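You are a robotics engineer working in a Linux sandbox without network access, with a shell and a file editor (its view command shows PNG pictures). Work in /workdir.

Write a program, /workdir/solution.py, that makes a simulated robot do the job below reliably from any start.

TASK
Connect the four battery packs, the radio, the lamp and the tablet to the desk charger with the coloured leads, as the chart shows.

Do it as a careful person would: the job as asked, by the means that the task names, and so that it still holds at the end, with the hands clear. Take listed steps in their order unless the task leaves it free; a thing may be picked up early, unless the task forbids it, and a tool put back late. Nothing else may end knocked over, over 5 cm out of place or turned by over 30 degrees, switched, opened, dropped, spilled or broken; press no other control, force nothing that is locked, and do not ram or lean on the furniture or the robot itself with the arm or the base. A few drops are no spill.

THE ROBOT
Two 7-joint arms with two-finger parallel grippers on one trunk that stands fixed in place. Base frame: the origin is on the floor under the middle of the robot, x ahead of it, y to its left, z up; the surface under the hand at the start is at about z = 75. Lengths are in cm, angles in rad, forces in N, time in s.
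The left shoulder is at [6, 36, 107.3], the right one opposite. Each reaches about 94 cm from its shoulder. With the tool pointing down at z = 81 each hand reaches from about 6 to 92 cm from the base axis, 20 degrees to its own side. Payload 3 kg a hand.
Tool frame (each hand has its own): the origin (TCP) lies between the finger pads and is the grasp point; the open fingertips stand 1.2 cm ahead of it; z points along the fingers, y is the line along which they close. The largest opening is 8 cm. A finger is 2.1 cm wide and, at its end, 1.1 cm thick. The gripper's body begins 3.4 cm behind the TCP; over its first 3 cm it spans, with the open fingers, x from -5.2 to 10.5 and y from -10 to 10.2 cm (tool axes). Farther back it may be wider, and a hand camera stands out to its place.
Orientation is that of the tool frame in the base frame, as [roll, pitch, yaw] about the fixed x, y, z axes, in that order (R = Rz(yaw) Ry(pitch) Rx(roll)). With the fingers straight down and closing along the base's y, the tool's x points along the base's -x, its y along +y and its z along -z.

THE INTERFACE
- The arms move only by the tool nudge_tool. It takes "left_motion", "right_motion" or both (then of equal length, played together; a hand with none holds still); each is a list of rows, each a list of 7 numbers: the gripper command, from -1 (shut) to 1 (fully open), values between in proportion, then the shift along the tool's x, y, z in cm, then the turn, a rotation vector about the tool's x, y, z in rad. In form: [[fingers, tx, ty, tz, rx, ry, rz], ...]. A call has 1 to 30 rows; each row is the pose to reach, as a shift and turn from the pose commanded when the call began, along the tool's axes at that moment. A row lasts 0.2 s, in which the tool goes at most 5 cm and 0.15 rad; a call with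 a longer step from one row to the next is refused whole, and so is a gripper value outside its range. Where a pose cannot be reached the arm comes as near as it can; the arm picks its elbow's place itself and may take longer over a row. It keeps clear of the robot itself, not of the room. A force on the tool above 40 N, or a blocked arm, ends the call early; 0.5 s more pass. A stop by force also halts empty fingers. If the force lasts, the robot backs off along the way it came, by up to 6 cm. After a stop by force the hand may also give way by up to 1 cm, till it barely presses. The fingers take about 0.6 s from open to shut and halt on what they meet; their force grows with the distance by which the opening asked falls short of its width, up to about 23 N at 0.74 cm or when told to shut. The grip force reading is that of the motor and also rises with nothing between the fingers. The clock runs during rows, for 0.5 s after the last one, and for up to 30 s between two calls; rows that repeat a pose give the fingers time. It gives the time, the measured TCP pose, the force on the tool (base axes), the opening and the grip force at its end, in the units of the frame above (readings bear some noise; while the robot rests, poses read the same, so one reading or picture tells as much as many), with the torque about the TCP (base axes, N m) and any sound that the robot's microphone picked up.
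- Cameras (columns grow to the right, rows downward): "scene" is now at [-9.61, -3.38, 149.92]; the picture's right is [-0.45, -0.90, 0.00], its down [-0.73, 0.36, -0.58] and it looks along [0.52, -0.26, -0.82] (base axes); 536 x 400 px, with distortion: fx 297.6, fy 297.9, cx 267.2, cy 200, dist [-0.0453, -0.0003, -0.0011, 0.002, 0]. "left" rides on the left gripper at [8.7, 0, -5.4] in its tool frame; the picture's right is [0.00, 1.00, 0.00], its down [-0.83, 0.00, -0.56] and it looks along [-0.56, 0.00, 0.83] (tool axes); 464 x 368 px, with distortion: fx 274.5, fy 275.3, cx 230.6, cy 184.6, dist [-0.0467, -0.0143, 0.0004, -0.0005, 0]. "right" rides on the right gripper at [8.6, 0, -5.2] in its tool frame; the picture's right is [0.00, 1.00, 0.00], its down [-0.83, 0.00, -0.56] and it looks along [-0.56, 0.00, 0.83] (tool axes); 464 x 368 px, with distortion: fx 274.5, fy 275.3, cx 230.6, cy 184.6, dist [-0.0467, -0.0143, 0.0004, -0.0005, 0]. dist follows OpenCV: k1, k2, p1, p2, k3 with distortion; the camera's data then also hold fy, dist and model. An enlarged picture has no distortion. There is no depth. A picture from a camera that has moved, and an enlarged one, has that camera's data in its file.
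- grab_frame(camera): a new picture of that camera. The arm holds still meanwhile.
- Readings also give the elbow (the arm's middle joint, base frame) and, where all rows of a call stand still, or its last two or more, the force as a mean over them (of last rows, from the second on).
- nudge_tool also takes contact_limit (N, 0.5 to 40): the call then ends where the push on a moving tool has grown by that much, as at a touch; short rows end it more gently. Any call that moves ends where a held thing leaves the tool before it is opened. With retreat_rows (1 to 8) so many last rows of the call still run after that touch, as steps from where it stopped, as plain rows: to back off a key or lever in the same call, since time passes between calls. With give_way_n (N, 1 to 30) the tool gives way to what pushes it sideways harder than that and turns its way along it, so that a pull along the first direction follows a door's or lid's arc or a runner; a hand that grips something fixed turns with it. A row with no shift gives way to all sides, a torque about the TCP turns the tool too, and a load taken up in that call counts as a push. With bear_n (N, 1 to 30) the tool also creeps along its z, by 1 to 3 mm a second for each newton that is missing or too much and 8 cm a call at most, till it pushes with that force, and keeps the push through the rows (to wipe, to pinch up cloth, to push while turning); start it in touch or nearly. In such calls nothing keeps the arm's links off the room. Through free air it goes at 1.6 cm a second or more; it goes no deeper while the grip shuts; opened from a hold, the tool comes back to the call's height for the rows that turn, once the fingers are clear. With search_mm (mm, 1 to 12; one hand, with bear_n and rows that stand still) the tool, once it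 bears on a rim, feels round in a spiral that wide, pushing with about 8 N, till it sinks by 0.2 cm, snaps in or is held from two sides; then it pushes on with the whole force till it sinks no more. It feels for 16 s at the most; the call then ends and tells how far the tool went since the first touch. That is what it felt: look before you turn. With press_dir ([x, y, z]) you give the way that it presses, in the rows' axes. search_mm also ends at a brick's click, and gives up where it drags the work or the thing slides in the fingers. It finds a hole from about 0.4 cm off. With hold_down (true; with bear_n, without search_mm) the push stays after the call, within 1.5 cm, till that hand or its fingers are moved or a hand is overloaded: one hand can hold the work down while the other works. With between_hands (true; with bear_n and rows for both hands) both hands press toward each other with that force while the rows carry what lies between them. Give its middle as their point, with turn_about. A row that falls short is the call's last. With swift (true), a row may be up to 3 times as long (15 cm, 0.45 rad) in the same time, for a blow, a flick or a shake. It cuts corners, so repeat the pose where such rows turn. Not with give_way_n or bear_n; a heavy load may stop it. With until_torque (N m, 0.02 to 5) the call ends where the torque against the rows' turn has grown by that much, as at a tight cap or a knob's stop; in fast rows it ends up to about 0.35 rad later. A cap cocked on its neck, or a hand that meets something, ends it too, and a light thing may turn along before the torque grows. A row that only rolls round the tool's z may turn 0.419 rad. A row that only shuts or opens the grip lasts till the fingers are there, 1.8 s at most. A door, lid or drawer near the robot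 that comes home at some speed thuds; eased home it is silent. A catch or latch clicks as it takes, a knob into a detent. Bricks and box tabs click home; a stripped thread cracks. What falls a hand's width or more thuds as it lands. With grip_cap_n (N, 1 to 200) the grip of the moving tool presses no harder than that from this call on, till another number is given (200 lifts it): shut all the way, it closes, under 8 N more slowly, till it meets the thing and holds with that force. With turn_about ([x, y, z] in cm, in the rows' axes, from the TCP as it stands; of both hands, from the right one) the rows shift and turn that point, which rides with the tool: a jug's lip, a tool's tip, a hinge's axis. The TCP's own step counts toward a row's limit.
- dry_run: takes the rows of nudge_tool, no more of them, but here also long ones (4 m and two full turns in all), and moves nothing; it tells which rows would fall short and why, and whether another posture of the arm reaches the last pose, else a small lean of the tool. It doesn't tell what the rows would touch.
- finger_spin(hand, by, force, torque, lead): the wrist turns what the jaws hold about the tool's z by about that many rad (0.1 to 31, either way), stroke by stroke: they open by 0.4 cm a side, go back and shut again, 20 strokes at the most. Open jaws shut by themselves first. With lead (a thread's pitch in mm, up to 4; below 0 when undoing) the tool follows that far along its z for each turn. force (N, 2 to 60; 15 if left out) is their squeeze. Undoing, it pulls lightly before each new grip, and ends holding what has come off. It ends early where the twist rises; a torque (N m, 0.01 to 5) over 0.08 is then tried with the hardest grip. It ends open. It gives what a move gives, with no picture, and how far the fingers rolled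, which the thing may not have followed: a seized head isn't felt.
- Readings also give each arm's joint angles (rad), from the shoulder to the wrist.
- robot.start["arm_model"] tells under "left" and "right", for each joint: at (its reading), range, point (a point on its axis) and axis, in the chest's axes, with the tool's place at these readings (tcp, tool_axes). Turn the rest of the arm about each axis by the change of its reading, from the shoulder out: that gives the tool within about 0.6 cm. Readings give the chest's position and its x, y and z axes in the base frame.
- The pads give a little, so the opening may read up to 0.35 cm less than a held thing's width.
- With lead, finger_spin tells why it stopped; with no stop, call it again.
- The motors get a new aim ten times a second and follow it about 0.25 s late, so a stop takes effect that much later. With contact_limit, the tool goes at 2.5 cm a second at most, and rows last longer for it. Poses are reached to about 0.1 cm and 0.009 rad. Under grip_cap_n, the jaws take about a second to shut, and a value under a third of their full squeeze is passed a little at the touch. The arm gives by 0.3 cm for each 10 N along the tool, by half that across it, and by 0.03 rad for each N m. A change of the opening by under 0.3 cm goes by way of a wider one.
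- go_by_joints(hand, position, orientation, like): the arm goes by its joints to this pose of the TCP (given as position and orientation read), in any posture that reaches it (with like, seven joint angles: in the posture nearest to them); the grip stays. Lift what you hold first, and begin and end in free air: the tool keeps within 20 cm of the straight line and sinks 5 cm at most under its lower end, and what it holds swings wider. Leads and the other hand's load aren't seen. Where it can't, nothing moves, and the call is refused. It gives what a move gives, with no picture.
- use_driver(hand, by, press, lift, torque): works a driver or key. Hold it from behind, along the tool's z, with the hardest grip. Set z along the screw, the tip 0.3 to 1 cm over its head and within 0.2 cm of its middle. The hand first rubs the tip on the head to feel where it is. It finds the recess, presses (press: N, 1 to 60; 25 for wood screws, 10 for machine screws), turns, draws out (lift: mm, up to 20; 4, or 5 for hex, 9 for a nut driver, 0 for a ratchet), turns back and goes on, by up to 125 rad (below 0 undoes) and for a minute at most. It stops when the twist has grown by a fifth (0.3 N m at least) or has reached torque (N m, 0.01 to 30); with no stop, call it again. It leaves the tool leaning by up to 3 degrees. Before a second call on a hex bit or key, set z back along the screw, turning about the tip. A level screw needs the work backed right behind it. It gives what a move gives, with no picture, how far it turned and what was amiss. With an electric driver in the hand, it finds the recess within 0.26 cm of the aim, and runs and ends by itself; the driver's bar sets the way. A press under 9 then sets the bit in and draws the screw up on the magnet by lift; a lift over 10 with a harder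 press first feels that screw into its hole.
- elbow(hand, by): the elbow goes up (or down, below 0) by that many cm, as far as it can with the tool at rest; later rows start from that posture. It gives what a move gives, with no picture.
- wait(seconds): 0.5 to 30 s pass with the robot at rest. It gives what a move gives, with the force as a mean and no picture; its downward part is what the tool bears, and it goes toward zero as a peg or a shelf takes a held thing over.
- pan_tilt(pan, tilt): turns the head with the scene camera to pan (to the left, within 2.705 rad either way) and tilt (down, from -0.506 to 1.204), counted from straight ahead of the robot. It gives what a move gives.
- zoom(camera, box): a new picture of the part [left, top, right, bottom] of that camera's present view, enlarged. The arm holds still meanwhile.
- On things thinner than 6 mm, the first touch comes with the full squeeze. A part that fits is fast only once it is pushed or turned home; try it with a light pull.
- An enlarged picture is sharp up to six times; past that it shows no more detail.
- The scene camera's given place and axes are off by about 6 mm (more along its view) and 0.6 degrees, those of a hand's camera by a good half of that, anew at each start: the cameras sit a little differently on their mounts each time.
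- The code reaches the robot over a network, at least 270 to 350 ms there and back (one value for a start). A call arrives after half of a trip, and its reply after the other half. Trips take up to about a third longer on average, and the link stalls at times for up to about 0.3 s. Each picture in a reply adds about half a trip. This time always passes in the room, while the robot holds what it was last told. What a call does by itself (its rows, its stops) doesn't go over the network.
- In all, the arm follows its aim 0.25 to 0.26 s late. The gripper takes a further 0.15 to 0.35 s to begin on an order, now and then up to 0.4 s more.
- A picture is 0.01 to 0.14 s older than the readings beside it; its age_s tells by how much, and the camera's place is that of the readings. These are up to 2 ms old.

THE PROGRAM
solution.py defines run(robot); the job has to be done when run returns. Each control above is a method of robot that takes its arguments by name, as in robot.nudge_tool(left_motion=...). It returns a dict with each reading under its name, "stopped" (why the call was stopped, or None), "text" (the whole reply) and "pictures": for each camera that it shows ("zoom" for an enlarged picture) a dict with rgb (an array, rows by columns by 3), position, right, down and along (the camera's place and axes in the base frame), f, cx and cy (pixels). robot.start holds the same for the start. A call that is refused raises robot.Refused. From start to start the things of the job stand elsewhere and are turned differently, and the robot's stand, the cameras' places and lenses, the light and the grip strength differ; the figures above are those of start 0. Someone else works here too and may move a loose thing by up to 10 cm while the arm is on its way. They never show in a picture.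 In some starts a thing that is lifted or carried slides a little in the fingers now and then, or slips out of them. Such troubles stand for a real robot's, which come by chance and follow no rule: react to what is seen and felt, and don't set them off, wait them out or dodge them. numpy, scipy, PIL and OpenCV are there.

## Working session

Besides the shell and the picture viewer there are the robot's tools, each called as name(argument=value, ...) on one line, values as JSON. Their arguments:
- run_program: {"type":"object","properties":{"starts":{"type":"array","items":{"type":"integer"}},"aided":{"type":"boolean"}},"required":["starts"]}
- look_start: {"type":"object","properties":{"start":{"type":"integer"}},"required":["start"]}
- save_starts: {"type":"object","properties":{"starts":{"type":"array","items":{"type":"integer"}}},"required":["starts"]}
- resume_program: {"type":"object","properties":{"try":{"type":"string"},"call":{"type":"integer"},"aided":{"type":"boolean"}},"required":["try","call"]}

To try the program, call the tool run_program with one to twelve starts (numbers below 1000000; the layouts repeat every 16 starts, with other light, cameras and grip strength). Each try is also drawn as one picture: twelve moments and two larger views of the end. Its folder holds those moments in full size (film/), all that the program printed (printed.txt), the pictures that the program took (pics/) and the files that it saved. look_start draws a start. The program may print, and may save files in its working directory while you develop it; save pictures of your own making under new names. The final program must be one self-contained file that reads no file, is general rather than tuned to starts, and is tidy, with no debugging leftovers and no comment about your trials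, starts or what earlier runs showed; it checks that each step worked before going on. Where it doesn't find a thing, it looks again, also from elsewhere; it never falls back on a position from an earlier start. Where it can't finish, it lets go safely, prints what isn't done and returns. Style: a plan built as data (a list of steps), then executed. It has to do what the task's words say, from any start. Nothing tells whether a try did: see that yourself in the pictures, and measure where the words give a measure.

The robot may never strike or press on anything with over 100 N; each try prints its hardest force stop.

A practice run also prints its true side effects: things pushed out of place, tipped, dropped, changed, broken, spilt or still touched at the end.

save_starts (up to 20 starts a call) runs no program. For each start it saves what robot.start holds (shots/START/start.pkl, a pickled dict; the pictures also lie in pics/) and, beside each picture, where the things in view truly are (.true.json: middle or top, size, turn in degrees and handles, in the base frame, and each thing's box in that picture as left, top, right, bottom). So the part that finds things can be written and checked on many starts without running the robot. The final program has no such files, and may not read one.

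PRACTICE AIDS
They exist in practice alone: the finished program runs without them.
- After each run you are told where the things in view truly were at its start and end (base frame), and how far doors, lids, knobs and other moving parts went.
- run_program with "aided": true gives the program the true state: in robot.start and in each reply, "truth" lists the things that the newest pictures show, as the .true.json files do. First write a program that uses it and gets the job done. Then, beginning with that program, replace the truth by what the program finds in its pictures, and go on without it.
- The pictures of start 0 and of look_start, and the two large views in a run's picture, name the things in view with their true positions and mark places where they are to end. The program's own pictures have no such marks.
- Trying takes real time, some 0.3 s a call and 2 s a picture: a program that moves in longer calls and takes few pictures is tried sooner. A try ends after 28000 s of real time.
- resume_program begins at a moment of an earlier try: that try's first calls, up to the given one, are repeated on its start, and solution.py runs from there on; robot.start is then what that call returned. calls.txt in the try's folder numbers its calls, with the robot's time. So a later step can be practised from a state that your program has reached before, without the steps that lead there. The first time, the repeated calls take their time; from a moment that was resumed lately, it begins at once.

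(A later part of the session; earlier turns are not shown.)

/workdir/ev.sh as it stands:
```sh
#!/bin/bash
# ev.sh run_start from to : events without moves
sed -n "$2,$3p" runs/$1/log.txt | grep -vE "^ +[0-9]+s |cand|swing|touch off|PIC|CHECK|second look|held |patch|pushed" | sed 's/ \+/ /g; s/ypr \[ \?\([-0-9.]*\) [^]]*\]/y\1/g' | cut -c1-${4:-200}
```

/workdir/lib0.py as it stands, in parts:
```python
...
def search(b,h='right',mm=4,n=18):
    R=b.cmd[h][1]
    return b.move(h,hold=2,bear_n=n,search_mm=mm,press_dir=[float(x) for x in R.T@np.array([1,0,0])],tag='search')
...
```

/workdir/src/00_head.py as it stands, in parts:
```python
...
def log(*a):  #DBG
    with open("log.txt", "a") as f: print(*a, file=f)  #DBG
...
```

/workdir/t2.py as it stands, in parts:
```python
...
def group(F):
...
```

```bash
cd /workdir && sed -n 885,915p runs/025_start136/log.txt | grep -v cand | cut -c1-170; echo; ./ev.sh 025_start128 385 960 190 | grep -vE "^ ?grasp" | awk '/^ found/{if(!($0 ~ /black|yellow/))next} {print}' | cut -c1-190 | head -80
```

```text
    920s reach [ 57.02 -13.77  97.82] [-0.    0.   -0.25] err [ 0.01 -0.04  0.04] F [0.8, 0.9, 0.5] w 7.99 q [1.2, 0.4, -0.9, 1.9, 0.4, 1.2, 0.1]  
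    924s reach [ 57.02 -40.52  97.85] [-0.    0.   -0.25] err [0.01 0.13 0.07] F [0.4, -0.4, 0.4] w 7.99 q [0.9, 0.3, -1.1, 2.1, 0.2, 1.2, -0.3]  
    PIC 68 look
  found {'pack 2': black round [68.92  3.7  75.61] ypr [ 2.07  0.01 -0.03] m0.93}
    930s reach [66.56  2.7  91.79] [-0.    0.   -0.25] err [0.05 0.06 0.01] F [-0.1, -0.2, 0.3] w 7.99 q [0.9, 1.0, -0.6, 1.1, 0.6, 1.5, 0.3]  
    PIC 69 look
  found {'pack 2': black round [68.72  4.05 75.59] ypr [ 2.1  -0.01 -0.07] m0.87}
    grasp black round [68.72  4.05 75.59] ypr [ 2.1  -0.01 -0.07] m0.87 None
TROUBLE the plug lies out of the hand's reach
    934s reach [66.56 -1.99 97.84] [-0.    0.   -0.25] err [ 0.05 -0.    0.06] F [0.6, 0.4, 0.6] w 7.99 q [0.9, 0.8, -0.7, 1.2, 0.5, 1.5, 0.2]  
    PIC 70 look
    grasp black cable [70.73 -1.22 75.26] ypr [-1.44  0.    0.  ] m0.00 None
    grasp black cable [70.56  0.57 75.26] ypr [1.55 0.   0.  ] m0.00 None
    grasp black cable [70.54 -0.43 75.26] ypr [1.55 0.   0.  ] m0.00 None
TROUBLE in drag its cable is out of the hand's reach
STEP deliver pack 2 black misses 1
    937s reach [66.54  3.01 91.8 ] [-0.    0.   -0.25] err [ 0.03 -0.01  0.02] F [-0.7, -0.8, -0.5] w 7.99 q [0.9, 1.0, -0.6, 1.1, 0.6, 1.5, 0.3]  
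    PIC 71 look
  found {'pack 2': black round [68.66  4.04 75.6 ] ypr [ 2.11 -0.   -0.07] m0.86}
    grasp black round [68.66  4.04 75.6 ] ypr [ 2.11 -0.   -0.07] m0.86 None
TROUBLE the plug lies out of the hand's reach
    941s reach [66.5  -1.97 97.82] [-0.    0.   -0.25] err [-0.01  0.02  0.04] F [-0.3, 0.6, -0.4] w 7.99 q [0.9, 0.8, -0.7, 1.2, 0.5, 1.5, 0.2]  
    PIC 72 look

 found {'port 3': yellow round [47.18 1.78 75.47] y-0.3 m0.89, 'pack 4': yellow round [35.71 -0.81 75.46] y-0.38 m0.90}
 found {'port 1': black round [ 41.34 -14.01 75.46] y-0.32 m0.89, 'pack 2': black round [48.32 6.42 75.51] y0.68 m0.83}
MAKE WAY port 1 4.7
STEP slide_back port 1 black misses 0
 found {'port 1': black round [ 41.32 -14.02 75.48] y-0.34 m0.92, 'pack 2': black round [33.67 -0.87 75.49] y2.92 m0.71}
 spot [ 32.92 -13. 74.94] from [ 40.19 -13.63 75.48]
STEP deliver port 4 red misses 0
 searched ['snap'] [-0.01 -0.07 -0.38]
DONE port 4
 found {'port 3': yellow round [47.19 1.79 75.46] y-0.29 m0.89, 'pack 4': yellow round [35.72 -0.81 75.46] y-0.39 m0.90}
 found {'port 1': black round [ 35.32 -14.88 75.46] y-0.38 m0.82, 'pack 2': black round [48.33 6.43 75.51] y0.67 m0.84}
STEP deliver pack 3 red misses 0
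 searched [] [-0.82 -0.17 0.33]
 searched ['snap'] [ 0.03 -0.05 -0.58]
DONE pack 3
 found {'port 1': black round [ 35.32 -14.84 75.46] y-0.37 m0.83, 'pack 2': black round [48.33 6.42 75.52] y0.67 m0.83}
STEP deliver pack 4 yellow misses 0
 found {'port 3': yellow round [47.29 1.77 75.47] y-0.31 m0.94, 'pack 4': yellow round [35.83 -0.84 75.47] y-0.39 m0.96}
DONE pack 4
 found {'port 1': black round [ 36.47 -18.25 75.47] y-0.85 m0.88, 'pack 2': black round [48.92 4.88 75.53] y0.34 m0.78}
STEP deliver port 3 yellow misses 0
 found {'port 3': yellow round [47.22 2.12 75.48] y-0.22 m0.95}
CAUGHT
CAUGHT
TROUBLE the lead or the hand caught on something
STEP deliver port 3 yellow misses 0
 found {'port 3': yellow round [ 47.81 -11.32 75.44] y-0.48 m0.82}
TROUBLE the plug isn't seen between the fingers
STEP deliver port 3 yellow misses 0
 found {'port 3': yellow round [ 50.08 -20.51 75.48] y-0.65 m0.95}
TROUBLE the plug isn't seen between the fingers
STEP deliver port 3 yellow misses 0
 found {'port 3': yellow round [ 41.04 -23.55 75.48] y-1.11 m0.96}
 searched ['snap'] [-0.28 -0.03 -0.2 ]
DONE port 3
STEP deliver pack 2 black misses 0
 found {'port 1': black round [ 37.59 -22.98 75.51] y-1.04 m0.86, 'pack 2': black round [ 55.43 -17.08 75.51] y1.3 m0.80}
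 found {'pack 2': black round [ 54.56 -20.1 75.51] y-1.8 m0.88}
TROUBLE the plug lies out of the hand's reach
TROUBLE in drag its cable is out of the hand's reach
STEP deliver pack 2 black misses 1
 found {'pack 2': black round [ 54.55 -20.02 75.5 ] y-1.81 m0.88}
TROUBLE the plug lies out of the hand's reach
TROUBLE in drag its cable is out of the hand's reach
STEP deliver pack 2 black misses 2
 found {'pack 2': black round [ 54.56 -20. 75.51] y-1.83 m0.87}
TROUBLE the plug lies out of the hand's reach
TROUBLE in drag its cable is out of the hand's reach
STEP deliver pack 2 black misses 3
 found {'pack 2': black round [ 54.55 -20.03 75.51] y-1.82 m0.87}
TROUBLE the plug lies out of the hand's reach
TROUBLE in drag its cable is out of the hand's reach
STEP deliver pack 2 black misses 4
 found {'pack 2': black round [ 54.57 -20.03 75.5 ] y-1.81 m0.88}
TROUBLE the plug lies out of the hand's reach
TROUBLE in drag its cable is out of the hand's reach
STEP deliver pack 2 black misses 5
 found {'pack 2': black round [ 54.54 -20. 75.51] y-1.82 m0.87}
TROUBLE the plug lies out of the hand's reach
TROUBLE in drag its cable is out of the hand's reach
GAVE UP Step(action=<function Worker.plug_in at 0x7f56b52e5f80>, socket='pack 2') its cable is out of the hand's reach
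STEP deliver port 1 black misses 0
 found {'port 1': black round [ 37.53 -23.13 75.46] y-1.05 m0.89}
TROUBLE the plug isn't seen between the fingers
STEP deliver port 1 black misses 0
 found {'port 1': black round [ 38.02 -17.9 75.53] y2.12 m0.78, 'pack 2': black round [ 48.92 -16.22 75.51] y-0.31 m0.89}
```

View /workdir/runs/025_start129/film.png

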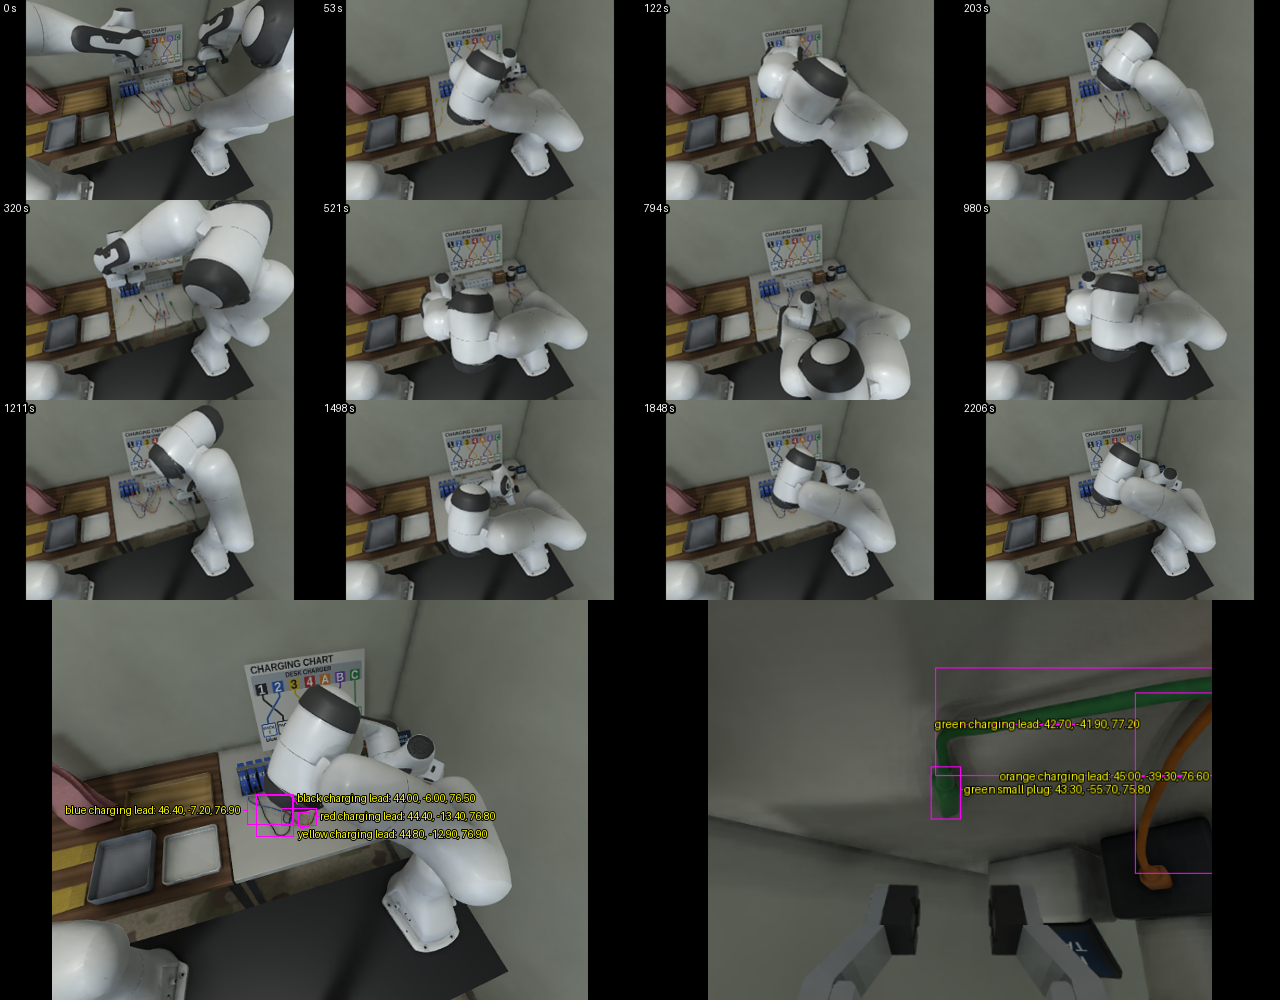

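```bash
cd /workdir && sed -n '1060,$p' runs/025_start129/log.txt | grep -E "STEP|TROUBLE|TOPPLE|FREE|DONE|CAUGHT|second look|drag |spot |patch|close_on.* w [01]\.|held " | sed 's/ \+/ /g; s/err \[[^]]*\]//; s/q \[.*//; s/second look.*m0\.[0-9]* \(.* m0\)/2nd \1/; s/held.*->/held/' | cut -c1-130 | head -120
```

```text
STEP slide_back tablet green misses 0
 2nd green small [ 41.36 -40.5 75.42] ypr [-0.32 0.03 0.04] m0.94
 1146s close_on [ 39.58 -39.89 76.65] [-0.33 -0. 0.01]  F [1.2, 0.9, 0.5] w 1.39 
FREE
 spot [ 36.89 -44.51 74.95] from [ 40.27 -40.14 75.39]
TROUBLE the lead or the hand caught on something
STEP slide_back tablet green misses 0
 2nd green small [ 41.33 -41.06 75.4 ] ypr [-0.16 0.05 0. ] m0.94
 1195s close_on [ 39.53 -40.81 76.76] [-0.17 0. -0. ]  F [0.3, -0.3, 1.1] w 1.32 
FREE
 spot [ 36.89 -44.51 74.95] from [ 40.2 -40.88 75.4 ]
TROUBLE the lead or the hand caught on something
STEP slide_back tablet green misses 0
 2nd green small [ 41.27 -40.9 75.42] ypr [-0.06 0.07 -0.01] m0.94
 1235s close_on [ 39.43 -40.77 76.75] [-0.06 -0. 0. ]  F [0.7, 0.5, 0.2] w 1.2 
FREE
 spot [ 36.89 -44.51 74.95] from [ 40.14 -40.83 75.4 ]
STEP deliver lamp orange misses 0
 2nd orange small [ 47.69 -49.33 75.37] ypr [0.49 0.01 0.05] m0.92
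 1287s close_on [ 45.95 -50.33 76.64] [0.49 0. 0.55]  F [0.2, 0.2, 0.0] w 1.21 
 held orange small [ 44.11 -51.13 80.6 ] ypr [ 0. 0.7 -0. ] m0.94 by [ 0.01 -0. -0.06]
 patch 0.53 lean 0
DONE lamp
STEP deliver port A orange misses 0
 2nd orange flat [ 45.41 -45.28 75.48] ypr [ 0.27 -0.02 0.07] m0.91
 1334s close_on [ 43.69 -45.69 76.49] [ 0.27 -0. 0.35]  F [0.1, 0.3, 0.2] w 1.52 
 held orange flat [ 44.45 -26.96 81.03] ypr [-0.01 0.54 -0. ] m0.86 by [ 0.02 0.01 -0.19]
 patch 0.89 lean 0
DONE port A
STEP deliver port C green misses 0
 2nd green flat [ 40.02 -25.44 75.38] ypr [0.84 0.01 0. ] m0.93
 1389s close_on [ 39.06 -27.04 76.5 ] [ 0.84 -0. 0.35]  F [-0.3, -0.2, 0.3] w 1.5 
 held green flat [ 44.43 -32.93 80.94] ypr [-0. 0.53 -0. ] m0.84 by [ 0.01 -0. -0.16]
 patch 0.76 lean 0
DONE port C
STEP deliver tablet green misses 0
 2nd green small [ 36.78 -44.66 75.57] ypr [-1.78 0.07 0.05] m0.79
 1440s close_on [ 37.04 -42.56 76.6 ] [-1.93 0. 0.55]  F [0.4, -0.4, 0.6] w 0.8 
TOPPLE
TROUBLE the fingers don't hold it alone
STEP deliver tablet green misses 1
 2nd green small [ 37.03 -44.78 75.63] ypr [-1.79 0.02 -0.08] m0.85
 1470s close_on [ 37.52 -43.87 76.6 ] [-1.78 0. 0.48]  F [0.0, 0.9, -0.4] w 1.44 
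TROUBLE the fingers don't hold it alone
TROUBLE in drag its cable is out of the hand's reach
STEP deliver tablet green misses 2
 2nd green small [ 37.12 -44.72 75.63] ypr [-1.83 -0.05 -0.05] m0.79
 1506s close_on [ 37.39 -42.63 76.58] [-1.97 0. 0.55]  F [0.2, -1.1, -0.6] w 1.37 
 held green small [ 44.48 -58.12 80.86] ypr [0.01 0.7 0.01] m0.77 by [ 0.07 -0.01 0.2 ]
 patch 1.06 lean 4
TROUBLE the plug slipped out
STEP deliver tablet green misses 0
 2nd green small [ 53.28 -56.38 75.44] ypr [-0.42 0.1 0.17] m0.63
 1566s close_on [ 51.45 -55.53 76.61] [-0.44 -0. 0.56]  F [0.5, 0.2, 0.0] w 0.84 
TOPPLE
TROUBLE the fingers don't hold it alone
STEP deliver tablet green misses 1
 2nd green small [ 51.51 -57.18 75.46] ypr [-0.57 0.04 0.23] m0.63
 1592s close_on [ 50.01 -55.79 76.62] [-0.58 -0.01 0.55]  F [0.3, 1.2, 0.4] w 0.82 
TOPPLE
TROUBLE the fingers don't hold it alone
 drag 5.1000000000000005 [ 46.41 -54.06 76.25] -> [ 41.39 -56.01 74.95] -0.06 0.9
 1614s close_on [ 46.34 -54.03 77.66] [-0.83 -0.01 0. ]  F [0.2, -0.3, 0.2] w 1.57 
 1616s close_on [ 46.36 -54.13 76.23] [-0.83 -0.01 0. ]  F [0.4, -0.9, 1.0] w 1.57 
 1618s close_on [ 46.36 -54.12 76.24] [-0.83 -0.01 0. ]  F [-0.3, 1.3, 0.2] w 0.27 
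STEP deliver tablet green misses 2
 2nd green small [ 44.24 -58.45 75.51] ypr [-1.21 0.09 -1.26] m0.82
 1650s close_on [ 43.83 -56.17 77.42] [-1.21 0.26 0.35]  F [-1.3, 0.0, 1.2] w 1.6 
 1652s close_on [ 43.81 -56.15 77.42] [-1.21 0.27 0.35]  F [-2.5, -1.1, 1.3] w 0.8 
TOPPLE
TROUBLE the fingers don't hold it alone
STEP deliver tablet green misses 0
 2nd green small [ 43.41 -58.54 75.5 ] ypr [-1.24 0.12 0.21] m0.64
 1723s close_on [ 42.69 -56.58 76.67] [-1.27 0. 0.55]  F [0.1, 0.6, -0.2] w 0.84 
TOPPLE
TROUBLE the fingers don't hold it alone
STEP deliver tablet green misses 1
 2nd green small [ 45.26 -57.8 75.37] ypr [-1.53 0.18 0.05] m0.91
 1752s close_on [ 45.52 -55.9 76.28] [-1.54 0. 0. ]  F [-0.2, 0.0, -0.1] w 1.25 
 held green small [ 45.17 -58.09 81.82] ypr [-0. 0.35 -0. ] m0.96 by [ 0.03 0.01 -0.12]
 patch 1.27 lean None
TROUBLE the plug needs a better grip
STEP deliver tablet green misses 0
 2nd green small [ 42.47 -57.51 75.65] ypr [-0.85 0.09 0.19] m0.75
 1795s close_on [ 41.17 -55.92 76.56] [-0.85 -0. 0.55]  F [-0.1, 0.7, -0.8] w 0.81 
TOPPLE
TROUBLE the fingers don't hold it alone
STEP deliver tablet green misses 1
 2nd green small [ 43.68 -56.94 75.67] ypr [-0.83 0.08 0.15] m0.71
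 1825s close_on [ 42.61 -55.25 76.66] [-0.83 0. 0.55]  F [0.0, 1.1, 0.5] w 0.8 
TOPPLE
TROUBLE the fingers don't hold it alone
TROUBLE in drag its cable is out of the hand's reach
STEP deliver tablet green misses 2
 2nd green small [ 42.89 -57.69 75.67] ypr [-0.85 0.08 0.18] m0.77
 1857s close_on [ 41.6 -56.17 76.56] [-0.85 -0. 0.55]  F [-0.5, 0.1, -1.1] w 0.82 
TOPPLE
TROUBLE the fingers don't hold it alone
STEP deliver tablet green misses 3
 2nd green small [ 44.27 -56.65 75.64] ypr [-0.79 0.11 0.23] m0.75
 1885s close_on [ 42.62 -55.42 76.58] [-0.81 0. 0.55]  F [-0.6, -0.5, 0.9] w 0.8 
TOPPLE
TROUBLE the fingers don't hold it alone
TROUBLE in drag its cable is out of the hand's reach
STEP deliver tablet green misses 0
 2nd green small [ 42.69 -58. 75.72] ypr [-0.89 0.08 0.11] m0.78
 1962s close_on [ 41.46 -56.4 76.59] [-0.89 0. 0.55]  F [0.4, 0.3, 0.2] w 0.8 
TOPPLE
TROUBLE the fingers don't hold it alone
STEP deliver tablet green misses 1
 2nd green small [ 43.99 -56.83 75.69] ypr [-0.8 0.06 0.21] m0.73
 1989s close_on [ 42.84 -55.16 76.64] [-0.8 -0. 0.55]  F [-0.2, 0.2, -0.2] w 0.82 
TOPPLE
TROUBLE the fingers don't hold it alone
TROUBLE in drag its cable is out of the hand's reach
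STEP deliver tablet green misses 2
 2nd green small [ 43.02 -57.72 75.66] ypr [-0.83 0.09 0.18] m0.77
 2020s close_on [ 41.7 -56.21 76.62] [-0.84 0. 0.55]  F [-1.1, 0.1, -0.3] w 0.84 
TOPPLE
TROUBLE the fingers don't hold it alone
```

```bash
cd /workdir && cat > caught.sh <<'E'
for d in runs/$1_start*; do awk -v d=${d##*_start} '/^STEP/{st=$2" "$3" "$4} /^ +[0-9]+s /{p2=p1;p1=$0} /^CAUGHT|TROUBLE the lead or/{ if (p1!=lastp && !($0 ~ /TROUBLE/ && st ~ /deliver/)) print d, NR, st, "|", substr(p1,1,260); lastp=p1}' $d/log.txt; done | sed 's/ \+/ /g; s/stopped in row/row/; s/(right hand): the force on the tool changed by as much as was asked.*/FORCE/'
E
bash caught.sh 025
```

```text
128 641 deliver port 3 | 650s reach [ 44.07 -11.09 82.95] [ 0.1 -0. -0.06] err [0.65 9.13 0.01] F [-0.4, -0.5, 0.4] w 1.04 q [1.5, 0.4, -0.8, 2.5, 0.6, 0.5, 0.0] row 13 FORCE
128 644 deliver port 3 | 654s reach [ 43.89 -13.93 82.91] [ 0.07 -0. -0.07] err [ 0.47 6.29 -0.03] F [-0.4, -0.7, 0.3] w 1.01 q [1.5, 0.3, -0.9, 2.5, 0.6, 0.5, 0.0] row 4 FORCE
128 1082 deliver port 1 | 1167s reach [ 47.43 -16.13 82.86] [-0.61 -0. -0. ] err [ 4.01 -0.06 -0.08] F [1.7, -0.6, -0.6] w 1.08 q [1.8, 0.8, -1.2, 2.4, 1.2, 0.8, 0.3] row 3 FORCE
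128 1087 deliver port 1 | 1172s reach [ 46.61 -16.3 82.84] [-0.46 -0.01 -0.03] err [ 3.19 -0.01 -0.1 ] F [2.0, -2.3, -1.5] w 1.11 q [1.8, 0.7, -1.2, 2.5, 1.2, 0.8, 0.1] row 3 FORCE
128 1119 deliver port 1 | 1211s reach [ 46.39 -16.27 82.36] [-0.63 0. -0. ] err [ 2.97 -0.15 -0.58] F [0.4, -0.7, -0.8] w 1.01 q [1.8, 0.8, -1.2, 2.5, 1.2, 0.8, 0.3] row 2 FORCE
128 1124 deliver port 1 | 1216s reach [ 46.32 -16.46 82.86] [-0.59 -0. -0.01] err [ 2.9 -0.12 -0.08] F [3.0, -1.7, -2.7] w 1.01 q [1.8, 0.7, -1.2, 2.5, 1.1, 0.8, 0.3] row 3 FORCE
128 1155 deliver port 1 | 1258s reach [ 46.17 -16.27 82.83] [-0.62 0. -0.01] err [ 2.75 -0.09 -0.11] F [1.0, -0.9, -1.4] w 0.97 q [1.8, 0.7, -1.2, 2.5, 1.1, 0.8, 0.3] row 3 FORCE
128 1160 deliver port 1 | 1262s reach [ 45.5 -16.42 83. ] [-0.44 0. -0.04] err [ 2.08 -0.16 0.06] F [0.1, 0.1, -1.0] w 0.96 q [1.8, 0.7, -1.2, 2.5, 1.1, 0.8, 0.1] row 4 FORCE
129 1098 slide_back tablet green | 1161s reach [ 38.81 -41.09 81.74] [-0.01 -0. -0.07] err [2.62 3.42 3.77] F [2.5, 0.0, -1.2] w 1.38 q [1.5, 0.6, -1.4, 2.8, 1.1, 0.6, -0.9] row 3 FORCE
129 1130 slide_back tablet green | 1204s reach [ 39.22 -41.13 82.49] [-0. 0. -0.09] err [3.03 3.38 4.52] F [2.2, 1.1, -2.1] w 1.35 q [1.5, 0.5, -1.4, 2.8, 1.0, 0.6, -0.8] row 3 FORCE
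133 1114 deliver port C | 1292s reach [ 38.42 -38.42 83. ] [ 0.06 0. -0.07] err [ 0.07 0.03 -0.03] F [2.3, 0.4, -0.2] w 1.5 q [1.7, 0.7, -1.5, 2.8, 1.2, 0.8, -0.9] row 12 FORCE
139 1259 slide_back port C | 1283s reach [ 42.85 -27.66 78.1 ] [0.38 0.01 0.06] err [ 1.65 -0.12 0.06] F [-0.2, -1.2, -0.7] w 1.51 q [1.7, 0.8, -1.1, 2.6, 1.5, 0.6, -1.2] row 13 FORCE
143 646 deliver pack 4 | 612s reach [46.7 -0.64 82.88] [-0.76 0.03 0.1 ] err [ 0.09 -0.01 -0.09] F [2.0, 0.1, -0.6] w 1.01 q [1.9, 0.9, -1.1, 2.2, 1.0, 0.8, 0.9] row 4 FORCE
143 651 deliver pack 4 | 616s reach [46.93 -0.53 82.95] [-0.6 0.04 0.07] err [ 0.14 -0.03 -0.07] F [3.4, 0.8, -0.3] w 1.01 q [1.8, 0.8, -1.1, 2.2, 1.0, 0.8, 0.7] row 4 FORCE
```

```bash
cd /workdir && sed -n 815,870p runs/025_start139/log.txt | grep -vE "cand|PIC" | sed 's/ \+/ /g; s/err \[[^]]*\]//' | cut -c1-170 | tail -32; echo ...; sed -n 1240,1275p runs/025_start139/log.txt | grep -vE "cand|PIC" | sed 's/ \+/ /g; s/err \[[^]]*\]//' | cut -c1-220
```

```text
 872s push_in [ 57.95 -46.71 79.76] [ 0. -0. 0.52]  F [0.4, -0.4, -1.1] w 1.18 q [1.0, 0.9, -1.1, 2.3, 2.1, 0.7, -1.6] 
 874s settle [ 57.92 -46.72 79.66] [ 0. -0. 0.52]  F [0.1, -0.3, -0.7] w 1.18 q [1.0, 0.9, -1.1, 2.3, 2.1, 0.7, -1.6] 
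 878s push_in [ 59.56 -46.7 79.69] [ 0. -0. 0.52]  F [-3.8, 2.5, 1.0] w 1.18 q [1.0, 1.0, -1.1, 2.3, 2.1, 0.7, -1.6] stopped in row 16 (right hand): the force on the tool
 pushed ['snap'] [ 0.02 -0.01 -0.04]
DONE radio
 880s let_go [ 59.56 -46.7 79.69] [-0. -0. 0.52]  F [0.3, 0.6, 0.5] w 1.6 q [1.0, 1.0, -1.1, 2.3, 2.1, 0.7, -1.6] 
 882s let_go [ 58.44 -46.77 81.53] [-0. -0. 0.52]  F [0.2, 0.7, -0.2] w 1.6 q [1.0, 0.9, -1.1, 2.3, 2.0, 0.7, -1.6] 
 884s look_down [ 58.42 -46.76 82.98] [-0. 0. 0.53]  F [-0.1, -0.5, -0.9] w 1.6 q [1.1, 0.9, -1.1, 2.4, 2.0, 0.7, -1.6] 
 887s reach [ 48.5 -46.74 82.9 ] [-0.01 0. -0.09]  F [-0.3, 0.1, 0.4] w 8.01 q [1.2, 0.9, -1.3, 2.4, 1.1, 0.9, -1.0] 
 890s reach [ 48.19 -51.83 97.67] [-0.01 0. -0.24]  F [0.8, 0.3, -0.5] w 8.01 q [1.2, 0.8, -1.7, 2.3, 0.7, 1.3, -0.9] 
 found {}
 found {}
STEP deliver port C green misses 0
 895s reach [ 37.5 -27.65 91.44] [-0. -0. -0.24]  F [0.0, 0.1, 1.3] w 8.01 q [2.1, 1.0, -1.8, 2.7, 1.0, 1.4, -0.5] 
 found {'port C': green flat [ 36.51 -27.51 75.43] ypr [0.24 0. 0.01] m0.97}
 grasp green flat [ 36.51 -27.51 75.43] ypr [0.24 0. 0.01] m0.97 ([0.0, 0.35, 0.0, 1.85, 0.0, 1.2, -0.3], 0.41)
 swing 1 0.02 [ 34.78 -28.24 81.06]
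TROUBLE the arm can't get there clear of the wall and of itself
STEP deliver port C green misses 1
 898s reach [ 37.64 -27.63 91.53] [-0. -0. -0.24]  F [0.1, 0.1, -0.3] w 8.01 q [2.1, 1.0, -1.8, 2.7, 1.0, 1.4, -0.5] 
 found {'port C': green flat [ 36.5 -27.5 75.43] ypr [0.24 0.01 0.01] m0.97}
 grasp green flat [ 36.5 -27.5 75.43] ypr [0.24 0.01 0.01] m0.97 ([0.0, 0.35, 0.0, 1.85, 0.0, 1.2, 0.3], 1.73)
 swing 1 0.02 [ 34.63 -27.65 81.06]
TROUBLE the arm can't get there clear of the wall and of itself
 swing 0 0.62 [ 30.77 -29.16 97.69]
 902s reach [ 30.71 -29.02 97.52] [-0. -0. -0.24]  F [0.4, -0.3, 0.2] w 8.01 q [2.3, 1.2, -2.1, 2.8, 0.9, 1.6, -0.5] 
 grasp green cable [ 33.73 -28.16 75.17] ypr [0.29 0. 0. ] m0.00 ([0.0, 0.0, 0.0, 1.4, 0.0, 1.2, -0.3], 1.65)
 grasp green cable [ 32.76 -28.42 75.17] ypr [0.34 0. 0. ] m0.00 ([0.0, 0.0, 0.0, 1.4, 0.0, 1.2, -0.3], 3.26)
 grasp green cable [ 31.77 -28.67 75.17] ypr [0.59 0. 0. ] m0.00 ([0.0, 0.3, 0.0, 1.4, 0.0, 1.2, -0.3], 6.58)
 grasp green cable [ 30.94 -29.22 75.17] ypr [0.59 0. 0. ] m0.00 None
 grasp green cable [ 30.1 -29.76 75.17] ypr [0.64 0. 0. ] m0.00 None
 grasp green cable [ 29.35 -30.44 75.17] ypr [0.39 0. 0. ] m0.00 None
...
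PARK [('port C', 'green', 3.3)]
STEP slide_back port C green misses 0
 1264s reach [ 49.63 -27.27 91.6 ] [-0.01 0. -0.24]  F [0.1, -0.1, 0.1] w 8.0 q [1.6, 0.9, -1.6, 2.3, 1.0, 1.4, -0.5] 
 found {'port C': green flat [ 47.72 -26.06 75.44] ypr [ 1.39 0.03 -0.01] m0.95}
 grasp green flat [ 47.72 -26.06 75.44] ypr [ 1.39 0.03 -0.01] m0.95 ([0.0, 0.0, 0.0, 1.85, 0.45, 1.2, 0.0], 1.13)
 1270s reach [ 47.28 -27.83 81.22] [ 1.39 0.01 -0. ]  F [0.1, 0.2, -0.1] w 2.89 q [1.6, 0.7, -1.2, 2.5, 1.2, 0.7, -2.0] 
 second look green flat [ 47.73 -26.06 75.42] ypr [ 1.38 0.08 -0.01] m0.94 green flat [ 47.74 -26.07 75.4 ] ypr [ 1.38 0.1 -0. ] m0.94
 grasp green flat [ 47.73 -26.06 75.42] ypr [ 1.38 0.08 -0.01] m0.94 ([0.0, 0.0, 0.0, 1.85, 0.45, 1.2, 0.0], 1.09)
 1272s close_on [ 47.31 -27.81 78.24] [ 1.38 0.01 -0. ]  F [-0.5, 1.5, 0.5] w 2.89 q [1.5, 0.8, -1.1, 2.5, 1.3, 0.7, -2.1] 
 1275s close_on [ 47.4 -27.82 76.69] [ 1.38 0.01 -0. ]  F [-0.5, 0.2, 0.6] w 2.89 q [1.5, 0.8, -1.0, 2.5, 1.4, 0.7, -2.1] 
 touch off [ 0.01 0.06 -0.03]
 1278s close_on [ 47.4 -27.82 76.69] [ 1.38 0.01 -0. ]  F [-0.1, 0.2, -0.8] w 1.5 q [1.5, 0.8, -1.0, 2.5, 1.4, 0.7, -2.1] 
 1279s pick [ 47.3 -27.9 78.45] [ 1.38 0.01 -0. ]  F [0.3, 0.4, -0.3] w 1.5 q [1.5, 0.8, -1.1, 2.5, 1.3, 0.7, -2.1] 
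 spot [ 41.9 -27.54 74.97] from [ 47.52 -27.19 75.48]
 1283s reach [ 42.85 -27.66 78.1 ] [0.38 0.01 0.06]  F [-0.2, -1.2, -0.7] w 1.51 q [1.7, 0.8, -1.1, 2.6, 1.5, 0.6, -1.2] stopped in row 13 (right hand): the force on the tool changed by as much as was asked; the commande
TROUBLE the lead or the hand caught on something
 1287s reach [ 42.97 -27.64 82.99] [ 0. -0. -0.1]  F [0.3, 1.1, 0.3] w 1.51 q [1.8, 0.8, -1.4, 2.6, 1.2, 0.9, -0.6] ['heard: pop']
 1296s reach [ 51.15 -40.56 78.72] [-0. -0. 0.07]  F [0.2, -0.1, -0.7] w 1.51 q [1.2, 0.9, -1.1, 2.4, 1.4, 0.7, -1.0] 
 1299s lower [ 51.19 -40.52 76.53] [-0. 0. 0.07]  F [0.0, 0.0, 0.3] w 1.5 q [1.1, 0.9, -1.0, 2.4, 1.5, 0.7, -1.1] stopped in row 10 (right hand): the force on the tool changed by as much as was asked; the commanded pose 
 1301s let_go [ 51.18 -40.52 76.53] [-0. 0. 0.07]  F [0.3, 0.5, 0.3] w 2.4 q [1.1, 0.9, -1.0, 2.4, 1.5, 0.7, -1.1] 
 1303s let_go [ 51.16 -40.53 78.7 ] [-0. -0. 0.07]  F [0.0, -0.2, -0.2] w 2.4 q [1.2, 0.9, -1.1, 2.4, 1.4, 0.7, -1.0] 
STEP slide_back port C green misses 0
 1305s look_down [ 51.08 -40.48 82.99] [-0. -0. 0.08]  F [-1.2, -0.4, -0.4] w 2.4 q [1.3, 0.8, -1.3, 2.5, 1.3, 0.8, -1.0] 
 1308s reach [ 54.11 -40.61 91.67] [ 0. 0. -0.25]  F [-0.5, 0.5, 0.2] w 8.03 q [1.2, 0.8, -1.4, 2.2, 0.8, 1.3, -0.7] 
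 found {'port C': green flat [ 52.97 -40.68 75.45] ypr [-0.14 0.01 -0. ] m0.96}
 grasp green flat [ 52.97 -40.68 75.45] ypr [-0.14 0.01 -0. ] m0.96 ([0.0, 0.2, 0.0, 1.85, 0.0, 1.2, 0.0], 0.0)
 1312s reach [ 51.14 -40.43 80.86] [-0.14 -0. 0.2 ]  F [0.4, 0.1, -0.9] w 2.77 q [1.3, 0.8, -1.2, 2.5, 1.6, 0.6, -1.0] 
```

```bash
cd /workdir && cat > t24.py <<'E'
from dev import *
rows=[]
for d in sorted(glob.glob(f'runs/{sys.argv[1]}_start*')):
    mount,sock=pickle.load(open(d+'/desk.pkl','rb')); face=np.median([p[0] for p in sock.values()])
    L=open(d+'/log.txt').read().split('\n'); ly={}; part={}; step=None; first={}; done=set()
    for l in L:
        if l.startswith('CHART {'):
            for c,(a,b) in eval(l[6:]).items(): part[a]=b; part[b]=a
        if l.startswith('STEP'): w=l.split(); step=(w[1],' '.join(w[2:-3]),w[-3]); fresh=True
        if l.startswith('  found'):
            for s,x,y,yaw in re.findall(r"'([^']+)': \w+ \w+ \[ *([-\d.]+) +([-\d.]+) +[-\d.]+ *\] ypr \[ *([-\d.]+)",l): ly[s]=(face-float(x),float(y),float(yaw))
        if 'second look' in l or 'out of the hand' in l:
            if step[0]=='deliver' and step[2] and fresh:
                s=step[1]; fresh=False
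                if part[s] not in done: first[s]=(ly[s],ly.get(part[s]))
                elif part[s] in first and first[part[s]][1]:
                    a,b=first.pop(part[s]); g=sock[part[s]][1]; n=ly[s]
                    rows.append((n[0],f"{d[-3:]} {step[2]:6s} p1 d{a[0]:4.0f} y{a[1]-g:+4.0f} {a[2]:+.1f} | p2 d{b[0]:4.0f} y{b[1]-g:+4.0f} {b[2]:+.1f} -> d{n[0]:4.0f} y{n[1]-g:+4.0f} {n[2]:+.1f} | sock2 {sock[s][1]-g:+.0f}"))
        if l.startswith('DONE'): done.add(l[5:])
for r in sorted(rows): print(r[1])
E
python t24.py 025
```

```text
138 yellow p1 d   2 y  +8 -0.4 | p2 d   0 y +13 -0.4 -> d   0 y +13 -0.1 | sock2 -14
129 yellow p1 d  22 y  +0 -0.9 | p2 d   1 y +16 -0.0 -> d   0 y +16 +0.1 | sock2 -14
142 red    p1 d   2 y  -3 +0.2 | p2 d   1 y  -8 +0.1 -> d   1 y  -8 +0.1 | sock2 -20
130 black  p1 d   2 y  +7 -0.3 | p2 d   1 y +12 -0.3 -> d   2 y +12 -0.2 | sock2 +15
137 blue   p1 d   4 y  -3 +0.3 | p2 d   3 y  -7 +0.3 -> d   3 y  -7 +0.2 | sock2 +21
139 blue   p1 d   9 y  -7 +0.2 | p2 d   3 y -14 +0.2 -> d   3 y -14 -0.3 | sock2 +21
139 black  p1 d   4 y  -7 +0.3 | p2 d   3 y -12 +0.3 -> d   3 y -12 -0.0 | sock2 -15
136 black  p1 d  22 y  -1 +0.2 | p2 d  20 y  +2 +0.9 -> d   3 y  +4 +2.1 | sock2 +15
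129 purple p1 d   2 y -17 -0.2 | p2 d   3 y -22 -0.2 -> d   3 y -22 -0.1 | sock2 -12
143 yellow p1 d  18 y  -0 -0.7 | p2 d   5 y +11 -0.2 -> d   3 y +12 +0.4 | sock2 -14
137 black  p1 d   2 y  -2 -0.0 | p2 d   2 y  -6 -0.1 -> d   3 y  -6 +0.1 | sock2 -15
131 yellow p1 d  24 y  +1 -0.9 | p2 d   4 y +12 -0.1 -> d   3 y +12 -0.1 | sock2 -14
139 orange p1 d   2 y  -1 +0.2 | p2 d   2 y  +4 +0.2 -> d   4 y  +4 -0.2 | sock2 +24
138 blue   p1 d   1 y -17 -0.2 | p2 d   2 y -22 -0.3 -> d   4 y -21 -0.6 | sock2 +21
136 red    p1 d   6 y  +7 -0.5 | p2 d   4 y +11 -0.5 -> d   4 y +11 +0.1 | sock2 +20
133 orange p1 d   2 y  +0 +0.2 | p2 d   3 y  +5 +0.2 -> d   4 y  +5 -0.1 | sock2 +24
142 green  p1 d   4 y  -2 +0.1 | p2 d   4 y  -6 +0.1 -> d   4 y  -6 +0.1 | sock2 -28
138 orange p1 d   1 y  +1 +0.5 | p2 d   3 y  +5 +0.4 -> d   5 y  +4 -0.0 | sock2 +24
137 orange p1 d  11 y  +3 -0.1 | p2 d   7 y  +9 -0.2 -> d   5 y  +9 -0.3 | sock2 +24
136 green  p1 d   7 y  -2 -0.1 | p2 d   5 y  -7 +0.1 -> d   5 y  -7 +0.1 | sock2 -28
143 blue   p1 d  10 y  -8 -0.1 | p2 d   6 y -14 -0.0 -> d   5 y -14 -0.3 | sock2 +21
128 green  p1 d   1 y  -3 -0.4 | p2 d   3 y  -8 -0.4 -> d   6 y  -7 -0.1 | sock2 -28
129 black  p1 d   4 y  +3 +0.3 | p2 d   6 y  +7 +0.2 -> d   6 y  +7 +0.1 | sock2 +15
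130 blue   p1 d   8 y -14 +0.1 | p2 d   5 y -21 -0.1 -> d   6 y -22 -0.7 | sock2 +21
131 purple p1 d   6 y -26 +0.4 | p2 d   4 y -31 +0.4 -> d   6 y -29 -0.9 | sock2 -12
138 red    p1 d   8 y  +6 -0.3 | p2 d   8 y +12 +0.3 -> d   6 y +14 +1.0 | sock2 +20
129 blue   p1 d   5 y  -3 -0.1 | p2 d   5 y  -7 -0.1 -> d   6 y  -7 +0.1 | sock2 +21
133 red    p1 d   3 y  -6 +0.0 | p2 d   2 y -11 +0.0 -> d   6 y -13 -0.0 | sock2 -20
128 red    p1 d   5 y  +6 +0.2 | p2 d   6 y +10 +0.2 -> d   6 y +10 +0.2 | sock2 +20
143 orange p1 d  18 y  -5 +0.1 | p2 d   6 y -13 +0.2 -> d   6 y -13 +0.3 | sock2 -24
143 black  p1 d   8 y  -8 +0.1 | p2 d   8 y -12 -0.0 -> d   7 y -13 -0.1 | sock2 -15
130 orange p1 d  14 y  -0 -0.1 | p2 d  13 y  +5 -0.1 -> d   7 y  +9 +0.3 | sock2 +24
132 black  p1 d   8 y  +5 -0.1 | p2 d   8 y  +9 -0.1 -> d   7 y +10 -0.1 | sock2 +15
133 black  p1 d  20 y  +1 -0.4 | p2 d   7 y +20 +0.1 -> d   7 y +21 +0.8 | sock2 +15
131 blue   p1 d  13 y  -7 -0.0 | p2 d   8 y -12 +0.0 -> d   8 y -12 -0.5 | sock2 +21
132 orange p1 d  17 y  +0 -1.8 | p2 d  20 y  +5 +0.2 -> d   8 y +21 +0.8 | sock2 +24
142 blue   p1 d  21 y  +2 +1.7 | p2 d   7 y -14 -0.4 -> d   9 y -13 -1.0 | sock2 +21
136 blue   p1 d  18 y  -4 -0.4 | p2 d   9 y -10 -0.2 -> d   9 y -10 -0.0 | sock2 +21
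132 green  p1 d   7 y  -3 -0.3 | p2 d   9 y  -8 -0.4 -> d   9 y  -7 -0.3 | sock2 -28
128 yellow p1 d  21 y  +6 -0.4 | p2 d   9 y  +8 -0.3 -> d   9 y  +9 -0.2 | sock2 -14
137 purple p1 d  16 y -19 +0.0 | p2 d  10 y -24 +0.1 -> d  10 y -24 -0.6 | sock2 -12
131 orange p1 d  12 y  +0 -0.2 | p2 d  11 y  +5 -0.2 -> d  11 y  +5 -0.2 | sock2 +24
132 yellow p1 d  17 y  +7 -0.0 | p2 d  12 y +12 -0.1 -> d  11 y +13 +0.7 | sock2 -14
129 orange p1 d   9 y  +2 +0.5 | p2 d  11 y  +6 +0.5 -> d  11 y  +6 +0.3 | sock2 +24
128 blue   p1 d  11 y -10 -0.1 | p2 d  11 y -14 -0.4 -> d  11 y -14 -0.6 | sock2 +21
132 blue   p1 d  15 y  -7 -0.1 | p2 d  13 y -11 -0.1 -> d  12 y -13 -0.8 | sock2 +21
137 green  p1 d   8 y  -2 -0.1 | p2 d  13 y -14 -0.3 -> d  12 y -15 -0.7 | sock2 -28
142 purple p1 d  14 y -26 +0.1 | p2 d  11 y -33 +0.0 -> d  12 y -31 -1.2 | sock2 -12
130 yellow p1 d  24 y  +6 -0.1 | p2 d  14 y +11 -0.2 -> d  13 y +13 +0.8 | sock2 -14
133 blue   p1 d  15 y  -6 -0.2 | p2 d  14 y  -9 -0.1 -> d  13 y -12 -0.8 | sock2 +21
143 purple p1 d  14 y -18 -0.1 | p2 d  14 y -13 -0.1 -> d  14 y -14 -1.5 | sock2 +12
139 yellow p1 d  18 y  +6 -0.1 | p2 d  15 y +11 -0.1 -> d  14 y +13 +0.9 | sock2 -14
128 black  p1 d  10 y  +4 +0.3 | p2 d  12 y  -9 -0.8 -> d  15 y  -5 +2.0 | sock2 +15
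132 red    p1 d  14 y  +3 -0.0 | p2 d  19 y  +7 -0.1 -> d  15 y +11 +0.8 | sock2 +20
142 yellow p1 d  20 y  +3 +0.3 | p2 d  18 y  +7 +0.3 -> d  15 y +12 +1.0 | sock2 -14
138 black  p1 d  20 y  -1 +1.7 | p2 d  16 y  -2 +0.9 -> d  16 y  +5 +1.2 | sock2 -15
137 yellow p1 d  24 y  +7 -0.0 | p2 d  17 y +12 -0.1 -> d  17 y +14 +1.1 | sock2 -14
132 purple p1 d  15 y -26 -0.3 | p2 d  15 y -29 -0.6 -> d  17 y -28 -1.2 | sock2 -12
133 green  p1 d  21 y  +0 +0.6 | p2 d  18 y  -8 +0.2 -> d  17 y -12 -1.2 | sock2 -28
128 orange p1 d  17 y  -1 -0.5 | p2 d  17 y  +4 -0.4 -> d  17 y  +4 -0.4 | sock2 +24
142 orange p1 d  17 y  -0 -0.3 | p2 d  17 y  +5 -0.1 -> d  17 y  +5 -0.2 | sock2 +24
142 black  p1 d  20 y  -2 -0.2 | p2 d  20 y +10 +0.4 -> d  18 y +13 +1.2 | sock2 +15
129 red    p1 d  20 y  +3 -0.2 | p2 d  18 y +15 +0.2 -> d  18 y +15 +0.2 | sock2 +20
130 purple p1 d   2 y -29 -0.2 | p2 d   3 y -34 -0.2 -> d  19 y -21 -1.0 | sock2 -12
136 orange p1 d  19 y  +5 -0.3 | p2 d  20 y +13 +0.0 -> d  19 y +15 +0.9 | sock2 +24
143 green  p1 d  24 y  -2 -0.0 | p2 d  21 y  -6 +0.2 -> d  19 y -10 -1.2 | sock2 -28
133 purple p1 d   6 y -30 +0.4 | p2 d   4 y -34 +0.4 -> d  20 y -17 -0.9 | sock2 -12
129 green  p1 d  16 y  +7 +0.8 | p2 d  19 y -14 -1.1 -> d  20 y -12 -1.8 | sock2 -28
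138 green  p1 d  14 y  +6 -0.0 | p2 d  20 y -10 -0.8 -> d  20 y -12 -1.3 | sock2 -28
137 red    p1 d  18 y  +1 -0.3 | p2 d  21 y +12 -0.1 -> d  20 y +14 +1.3 | sock2 +20
136 purple p1 d  17 y -10 +0.6 | p2 d  22 y  -5 +0.9 -> d  20 y  +5 +1.2 | sock2 +12
130 red    p1 d   1 y  +3 +0.5 | p2 d  20 y +11 +0.8 -> d  20 y +11 +0.9 | sock2 +20
139 purple p1 d   6 y -29 +0.1 | p2 d   6 y -34 +0.0 -> d  21 y -16 -1.0 | sock2 -12
139 red    p1 d   9 y  +2 +0.3 | p2 d  21 y +17 +1.1 -> d  21 y +18 +1.1 | sock2 +20
138 purple p1 d   7 y -30 +0.1 | p2 d   6 y -35 +0.2 -> d  21 y -16 -1.1 | sock2 -12
143 red    p1 d   4 y  +1 -0.6 | p2 d  21 y  +4 -0.6 -> d  21 y  +0 -1.3 | sock2 +20
133 yellow p1 d  24 y  -2 -0.2 | p2 d  22 y +13 +0.5 -> d  22 y +15 +1.4 | sock2 -14
131 green  p1 d  21 y  +2 +0.5 | p2 d  22 y  -2 +0.5 -> d  22 y  -6 -1.2 | sock2 -28
139 green  p1 d  12 y  +8 +0.4 | p2 d  23 y +26 +0.3 -> d  23 y +26 +0.3 | sock2 +28
130 green  p1 d  13 y +14 +0.2 | p2 d  23 y +25 +1.0 -> d  23 y +25 +1.5 | sock2 +28
131 red    p1 d  15 y  +5 -0.1 | p2 d  23 y +16 +0.3 -> d  23 y +17 +1.5 | sock2 +20
136 yellow p1 d  14 y  +7 +0.1 | p2 d  25 y  -4 -0.1 -> d  25 y  -9 -1.6 | sock2 -14
131 black  p1 d  20 y  -7 -0.1 | p2 d  26 y -15 +0.0 -> d  26 y -18 -1.2 | sock2 -15
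```

```bash
cd /workdir && for s in 128 129 133 136 139 142; do echo "== $s $(grep ORDER runs/025_start$s/log.txt | head -2 | cut -d')' -f1 | tr -d "'," | tr '\n' ' ')"; awk '/^STEP slide/{st=$3" "$4" "$5} /    spot /{gsub(/[][]/," "); printf "%s (%.0f,%.0f)->(%.0f,%.0f); ", st,$6,$7,$2,$3} /^DONE/{printf "* "}' runs/025_start$s/log.txt | sed 's/ misses//g'; echo; done; python - <<'E'
import glob,re,collections
out=collections.defaultdict(list)
for f in sorted(glob.glob('runs/02[35]_start*/log.txt')):
    L=open(f).read().split('\n'); w=None
    for i,l in enumerate(L):
        if 'second look' in l: kind=l.split()[3]; w=None
        if re.match(r' +\d+s pick ',l) and w is None:
            w=float(re.search(r' w ([\d.]+)',L[i-1]).group(1)); w2=float(re.search(r' w ([\d.]+)',l).group(1))
            nxt=next(x for x in L[i:] if re.match('DONE|TROUBLE|STEP|CAUGHT|END|ABORT',x) or x=='')
            out[kind].append((w,w2,nxt[:7] if not nxt.startswith('TROUBLE') else nxt[12:30]))
for k,v in out.items():
    base={'round':1.01,'flat':1.51,'small':1.18}[k]
    print(k,len(v),sorted(x for x in v if abs(x[0]-base)>0.075))
E
```

```text
== 128 ORDER (red yellow black green blue orange purple ORDER (red yellow black green blue orange purple 
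lamp orange (43,-51)->(38,-52); port A orange (45,-47)->(37,-47); port 3 yellow (46,-3)->(35,-2); pack 2 black (53,-4)->(48,6); port 1 black (54,-8)->(35,-8); port 1 black (40,-14)->(33,-13); * * * * pack 2 black (37,-17)->(32,-18); port B purple (41,-57)->(38,-56); port 3 yellow (40,-15)->(39,-22); * * * * * * * * 
== 129 ORDER (black blue red yellow purple orange green ORDER (black blue purple red yellow orange green 
pack 3 red (44,-19)->(34,-19); port 4 red (43,-15)->(33,-15); tablet green (52,-41)->(37,-46); port C green (52,-36)->(40,-28); port 3 yellow (54,5)->(40,4); pack 4 yellow (45,-1)->(36,-1); * pack 4 yellow (38,-4)->(33,-5); * * * * * * * * * tablet green (40,-40)->(37,-45); tablet green (40,-41)->(37,-45); tablet green (40,-41)->(37,-45); * * * 
== 133 ORDER (red black blue orange yellow purple green ORDER (red black orange yellow blue purple green 
port 3 yellow (45,-13)->(36,-13); pack 4 yellow (46,-8)->(42,-4); port C green (52,-42)->(37,-42); port 2 blue (52,-29)->(45,-29); tablet green (54,-47)->(41,-47); pack 2 black (59,-8)->(42,-10); port 1 black (46,-12)->(41,-11); pack 2 black (54,-5)->(53,1); * port 1 black (45,-14)->(39,-17); * * * * * * * * * * * * * 
== 136 ORDER (red yellow black green blue orange purple ORDER (red yellow blue black green orange purple 
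port 1 black (53,-3)->(49,-3); lamp orange (55,-31)->(51,-31); port 3 yellow (57,11)->(46,5); port A orange (58,-24)->(49,-23); port 2 blue (64,-8)->(48,-7); port B purple (67,-33)->(47,-33); radio purple (66,-38)->(53,-38); * * port 1 black (50,-1)->(48,-1); * * * * * * * * * * * 
== 139 ORDER (black red yellow blue orange purple green ORDER (black blue orange purple green red yellow 
port 4 red (52,-22)->(38,-15); pack 4 yellow (56,-5)->(42,-5); pack 1 blue (56,-32)->(49,-32); port C green (56,-40)->(37,-28); tablet green (57,-45)->(39,-45); * * port 3 yellow (47,-1)->(45,-1); * port 4 red (54,-26)->(49,-27); * * * * * * * * * * port C green (48,-27)->(42,-28); port C green (52,-41)->(37,-41); tablet green (53,-58)->(48,-58); * * 
== 142 ORDER (red black yellow blue green orange purple ORDER (red black yellow blue green orange purple 
pack 4 yellow (42,8)->(34,6); lamp orange (42,-41)->(38,-41); port A orange (44,-37)->(38,-37); pack 2 black (44,3)->(37,3); port 1 black (41,-2)->(35,-7); port B purple (51,-50)->(40,-47); pack 1 blue (51,-15)->(42,-15); port 2 blue (44,-13)->(39,-13); * port 2 blue (42,-10)->(37,-11); * * * port 2 blue (40,-8)->(35,-8); * * * * * * * * * * 
round 295 [(0.02, 2.1, "fingers don't hold"), (0.29, 2.09, "fingers don't hold"), (0.38, 2.05, "fingers don't hold"), (0.93, 0.93, 'DONE po'), (1.32, 1.31, 'plug needs a bette'), (1.34, 1.34, 'DONE po')]
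flat 95 [(1.62, 1.62, 'DONE po'), (1.62, 1.62, 'plug slipped out')]
small 134 [(0.8, 2.27, "fingers don't hold"), (0.8, 2.28, "fingers don't hold"), (0.8, 2.29, "fingers don't hold"), (0.8, 2.32, "fingers don't hold"), (0.8, 2.32, "fingers don't hold"), (0.8, 2.34, "fingers don't hold"), (0.81, 2.3, "fingers don't hold"), (0.81, 2.31, "fingers don't hold"), (0.81, 2.32, "fingers don't hold"), (0.82, 2.29, "fingers don't hold"), (0.82, 2.3, "fingers don't hold"), (0.82, 2.31, "fingers don't hold"), (0.83, 2.31, "fingers don't hold"), (0.84, 2.29, "fingers don't hold"), (0.84, 2.32, "fingers don't hold"), (0.84, 2.34, "fingers don't hold"), (1.26, 1.26, 'plug needs a bette'), (1.32, 1.35, 'lead or the hand c'), (1.36, 1.36, 'plug needs a bette'), (1.37, 1.36, 'plug slipped out'), (1.39, 1.39, 'lead or the hand c'), (1.44, 2.43, "fingers don't hold")]
```

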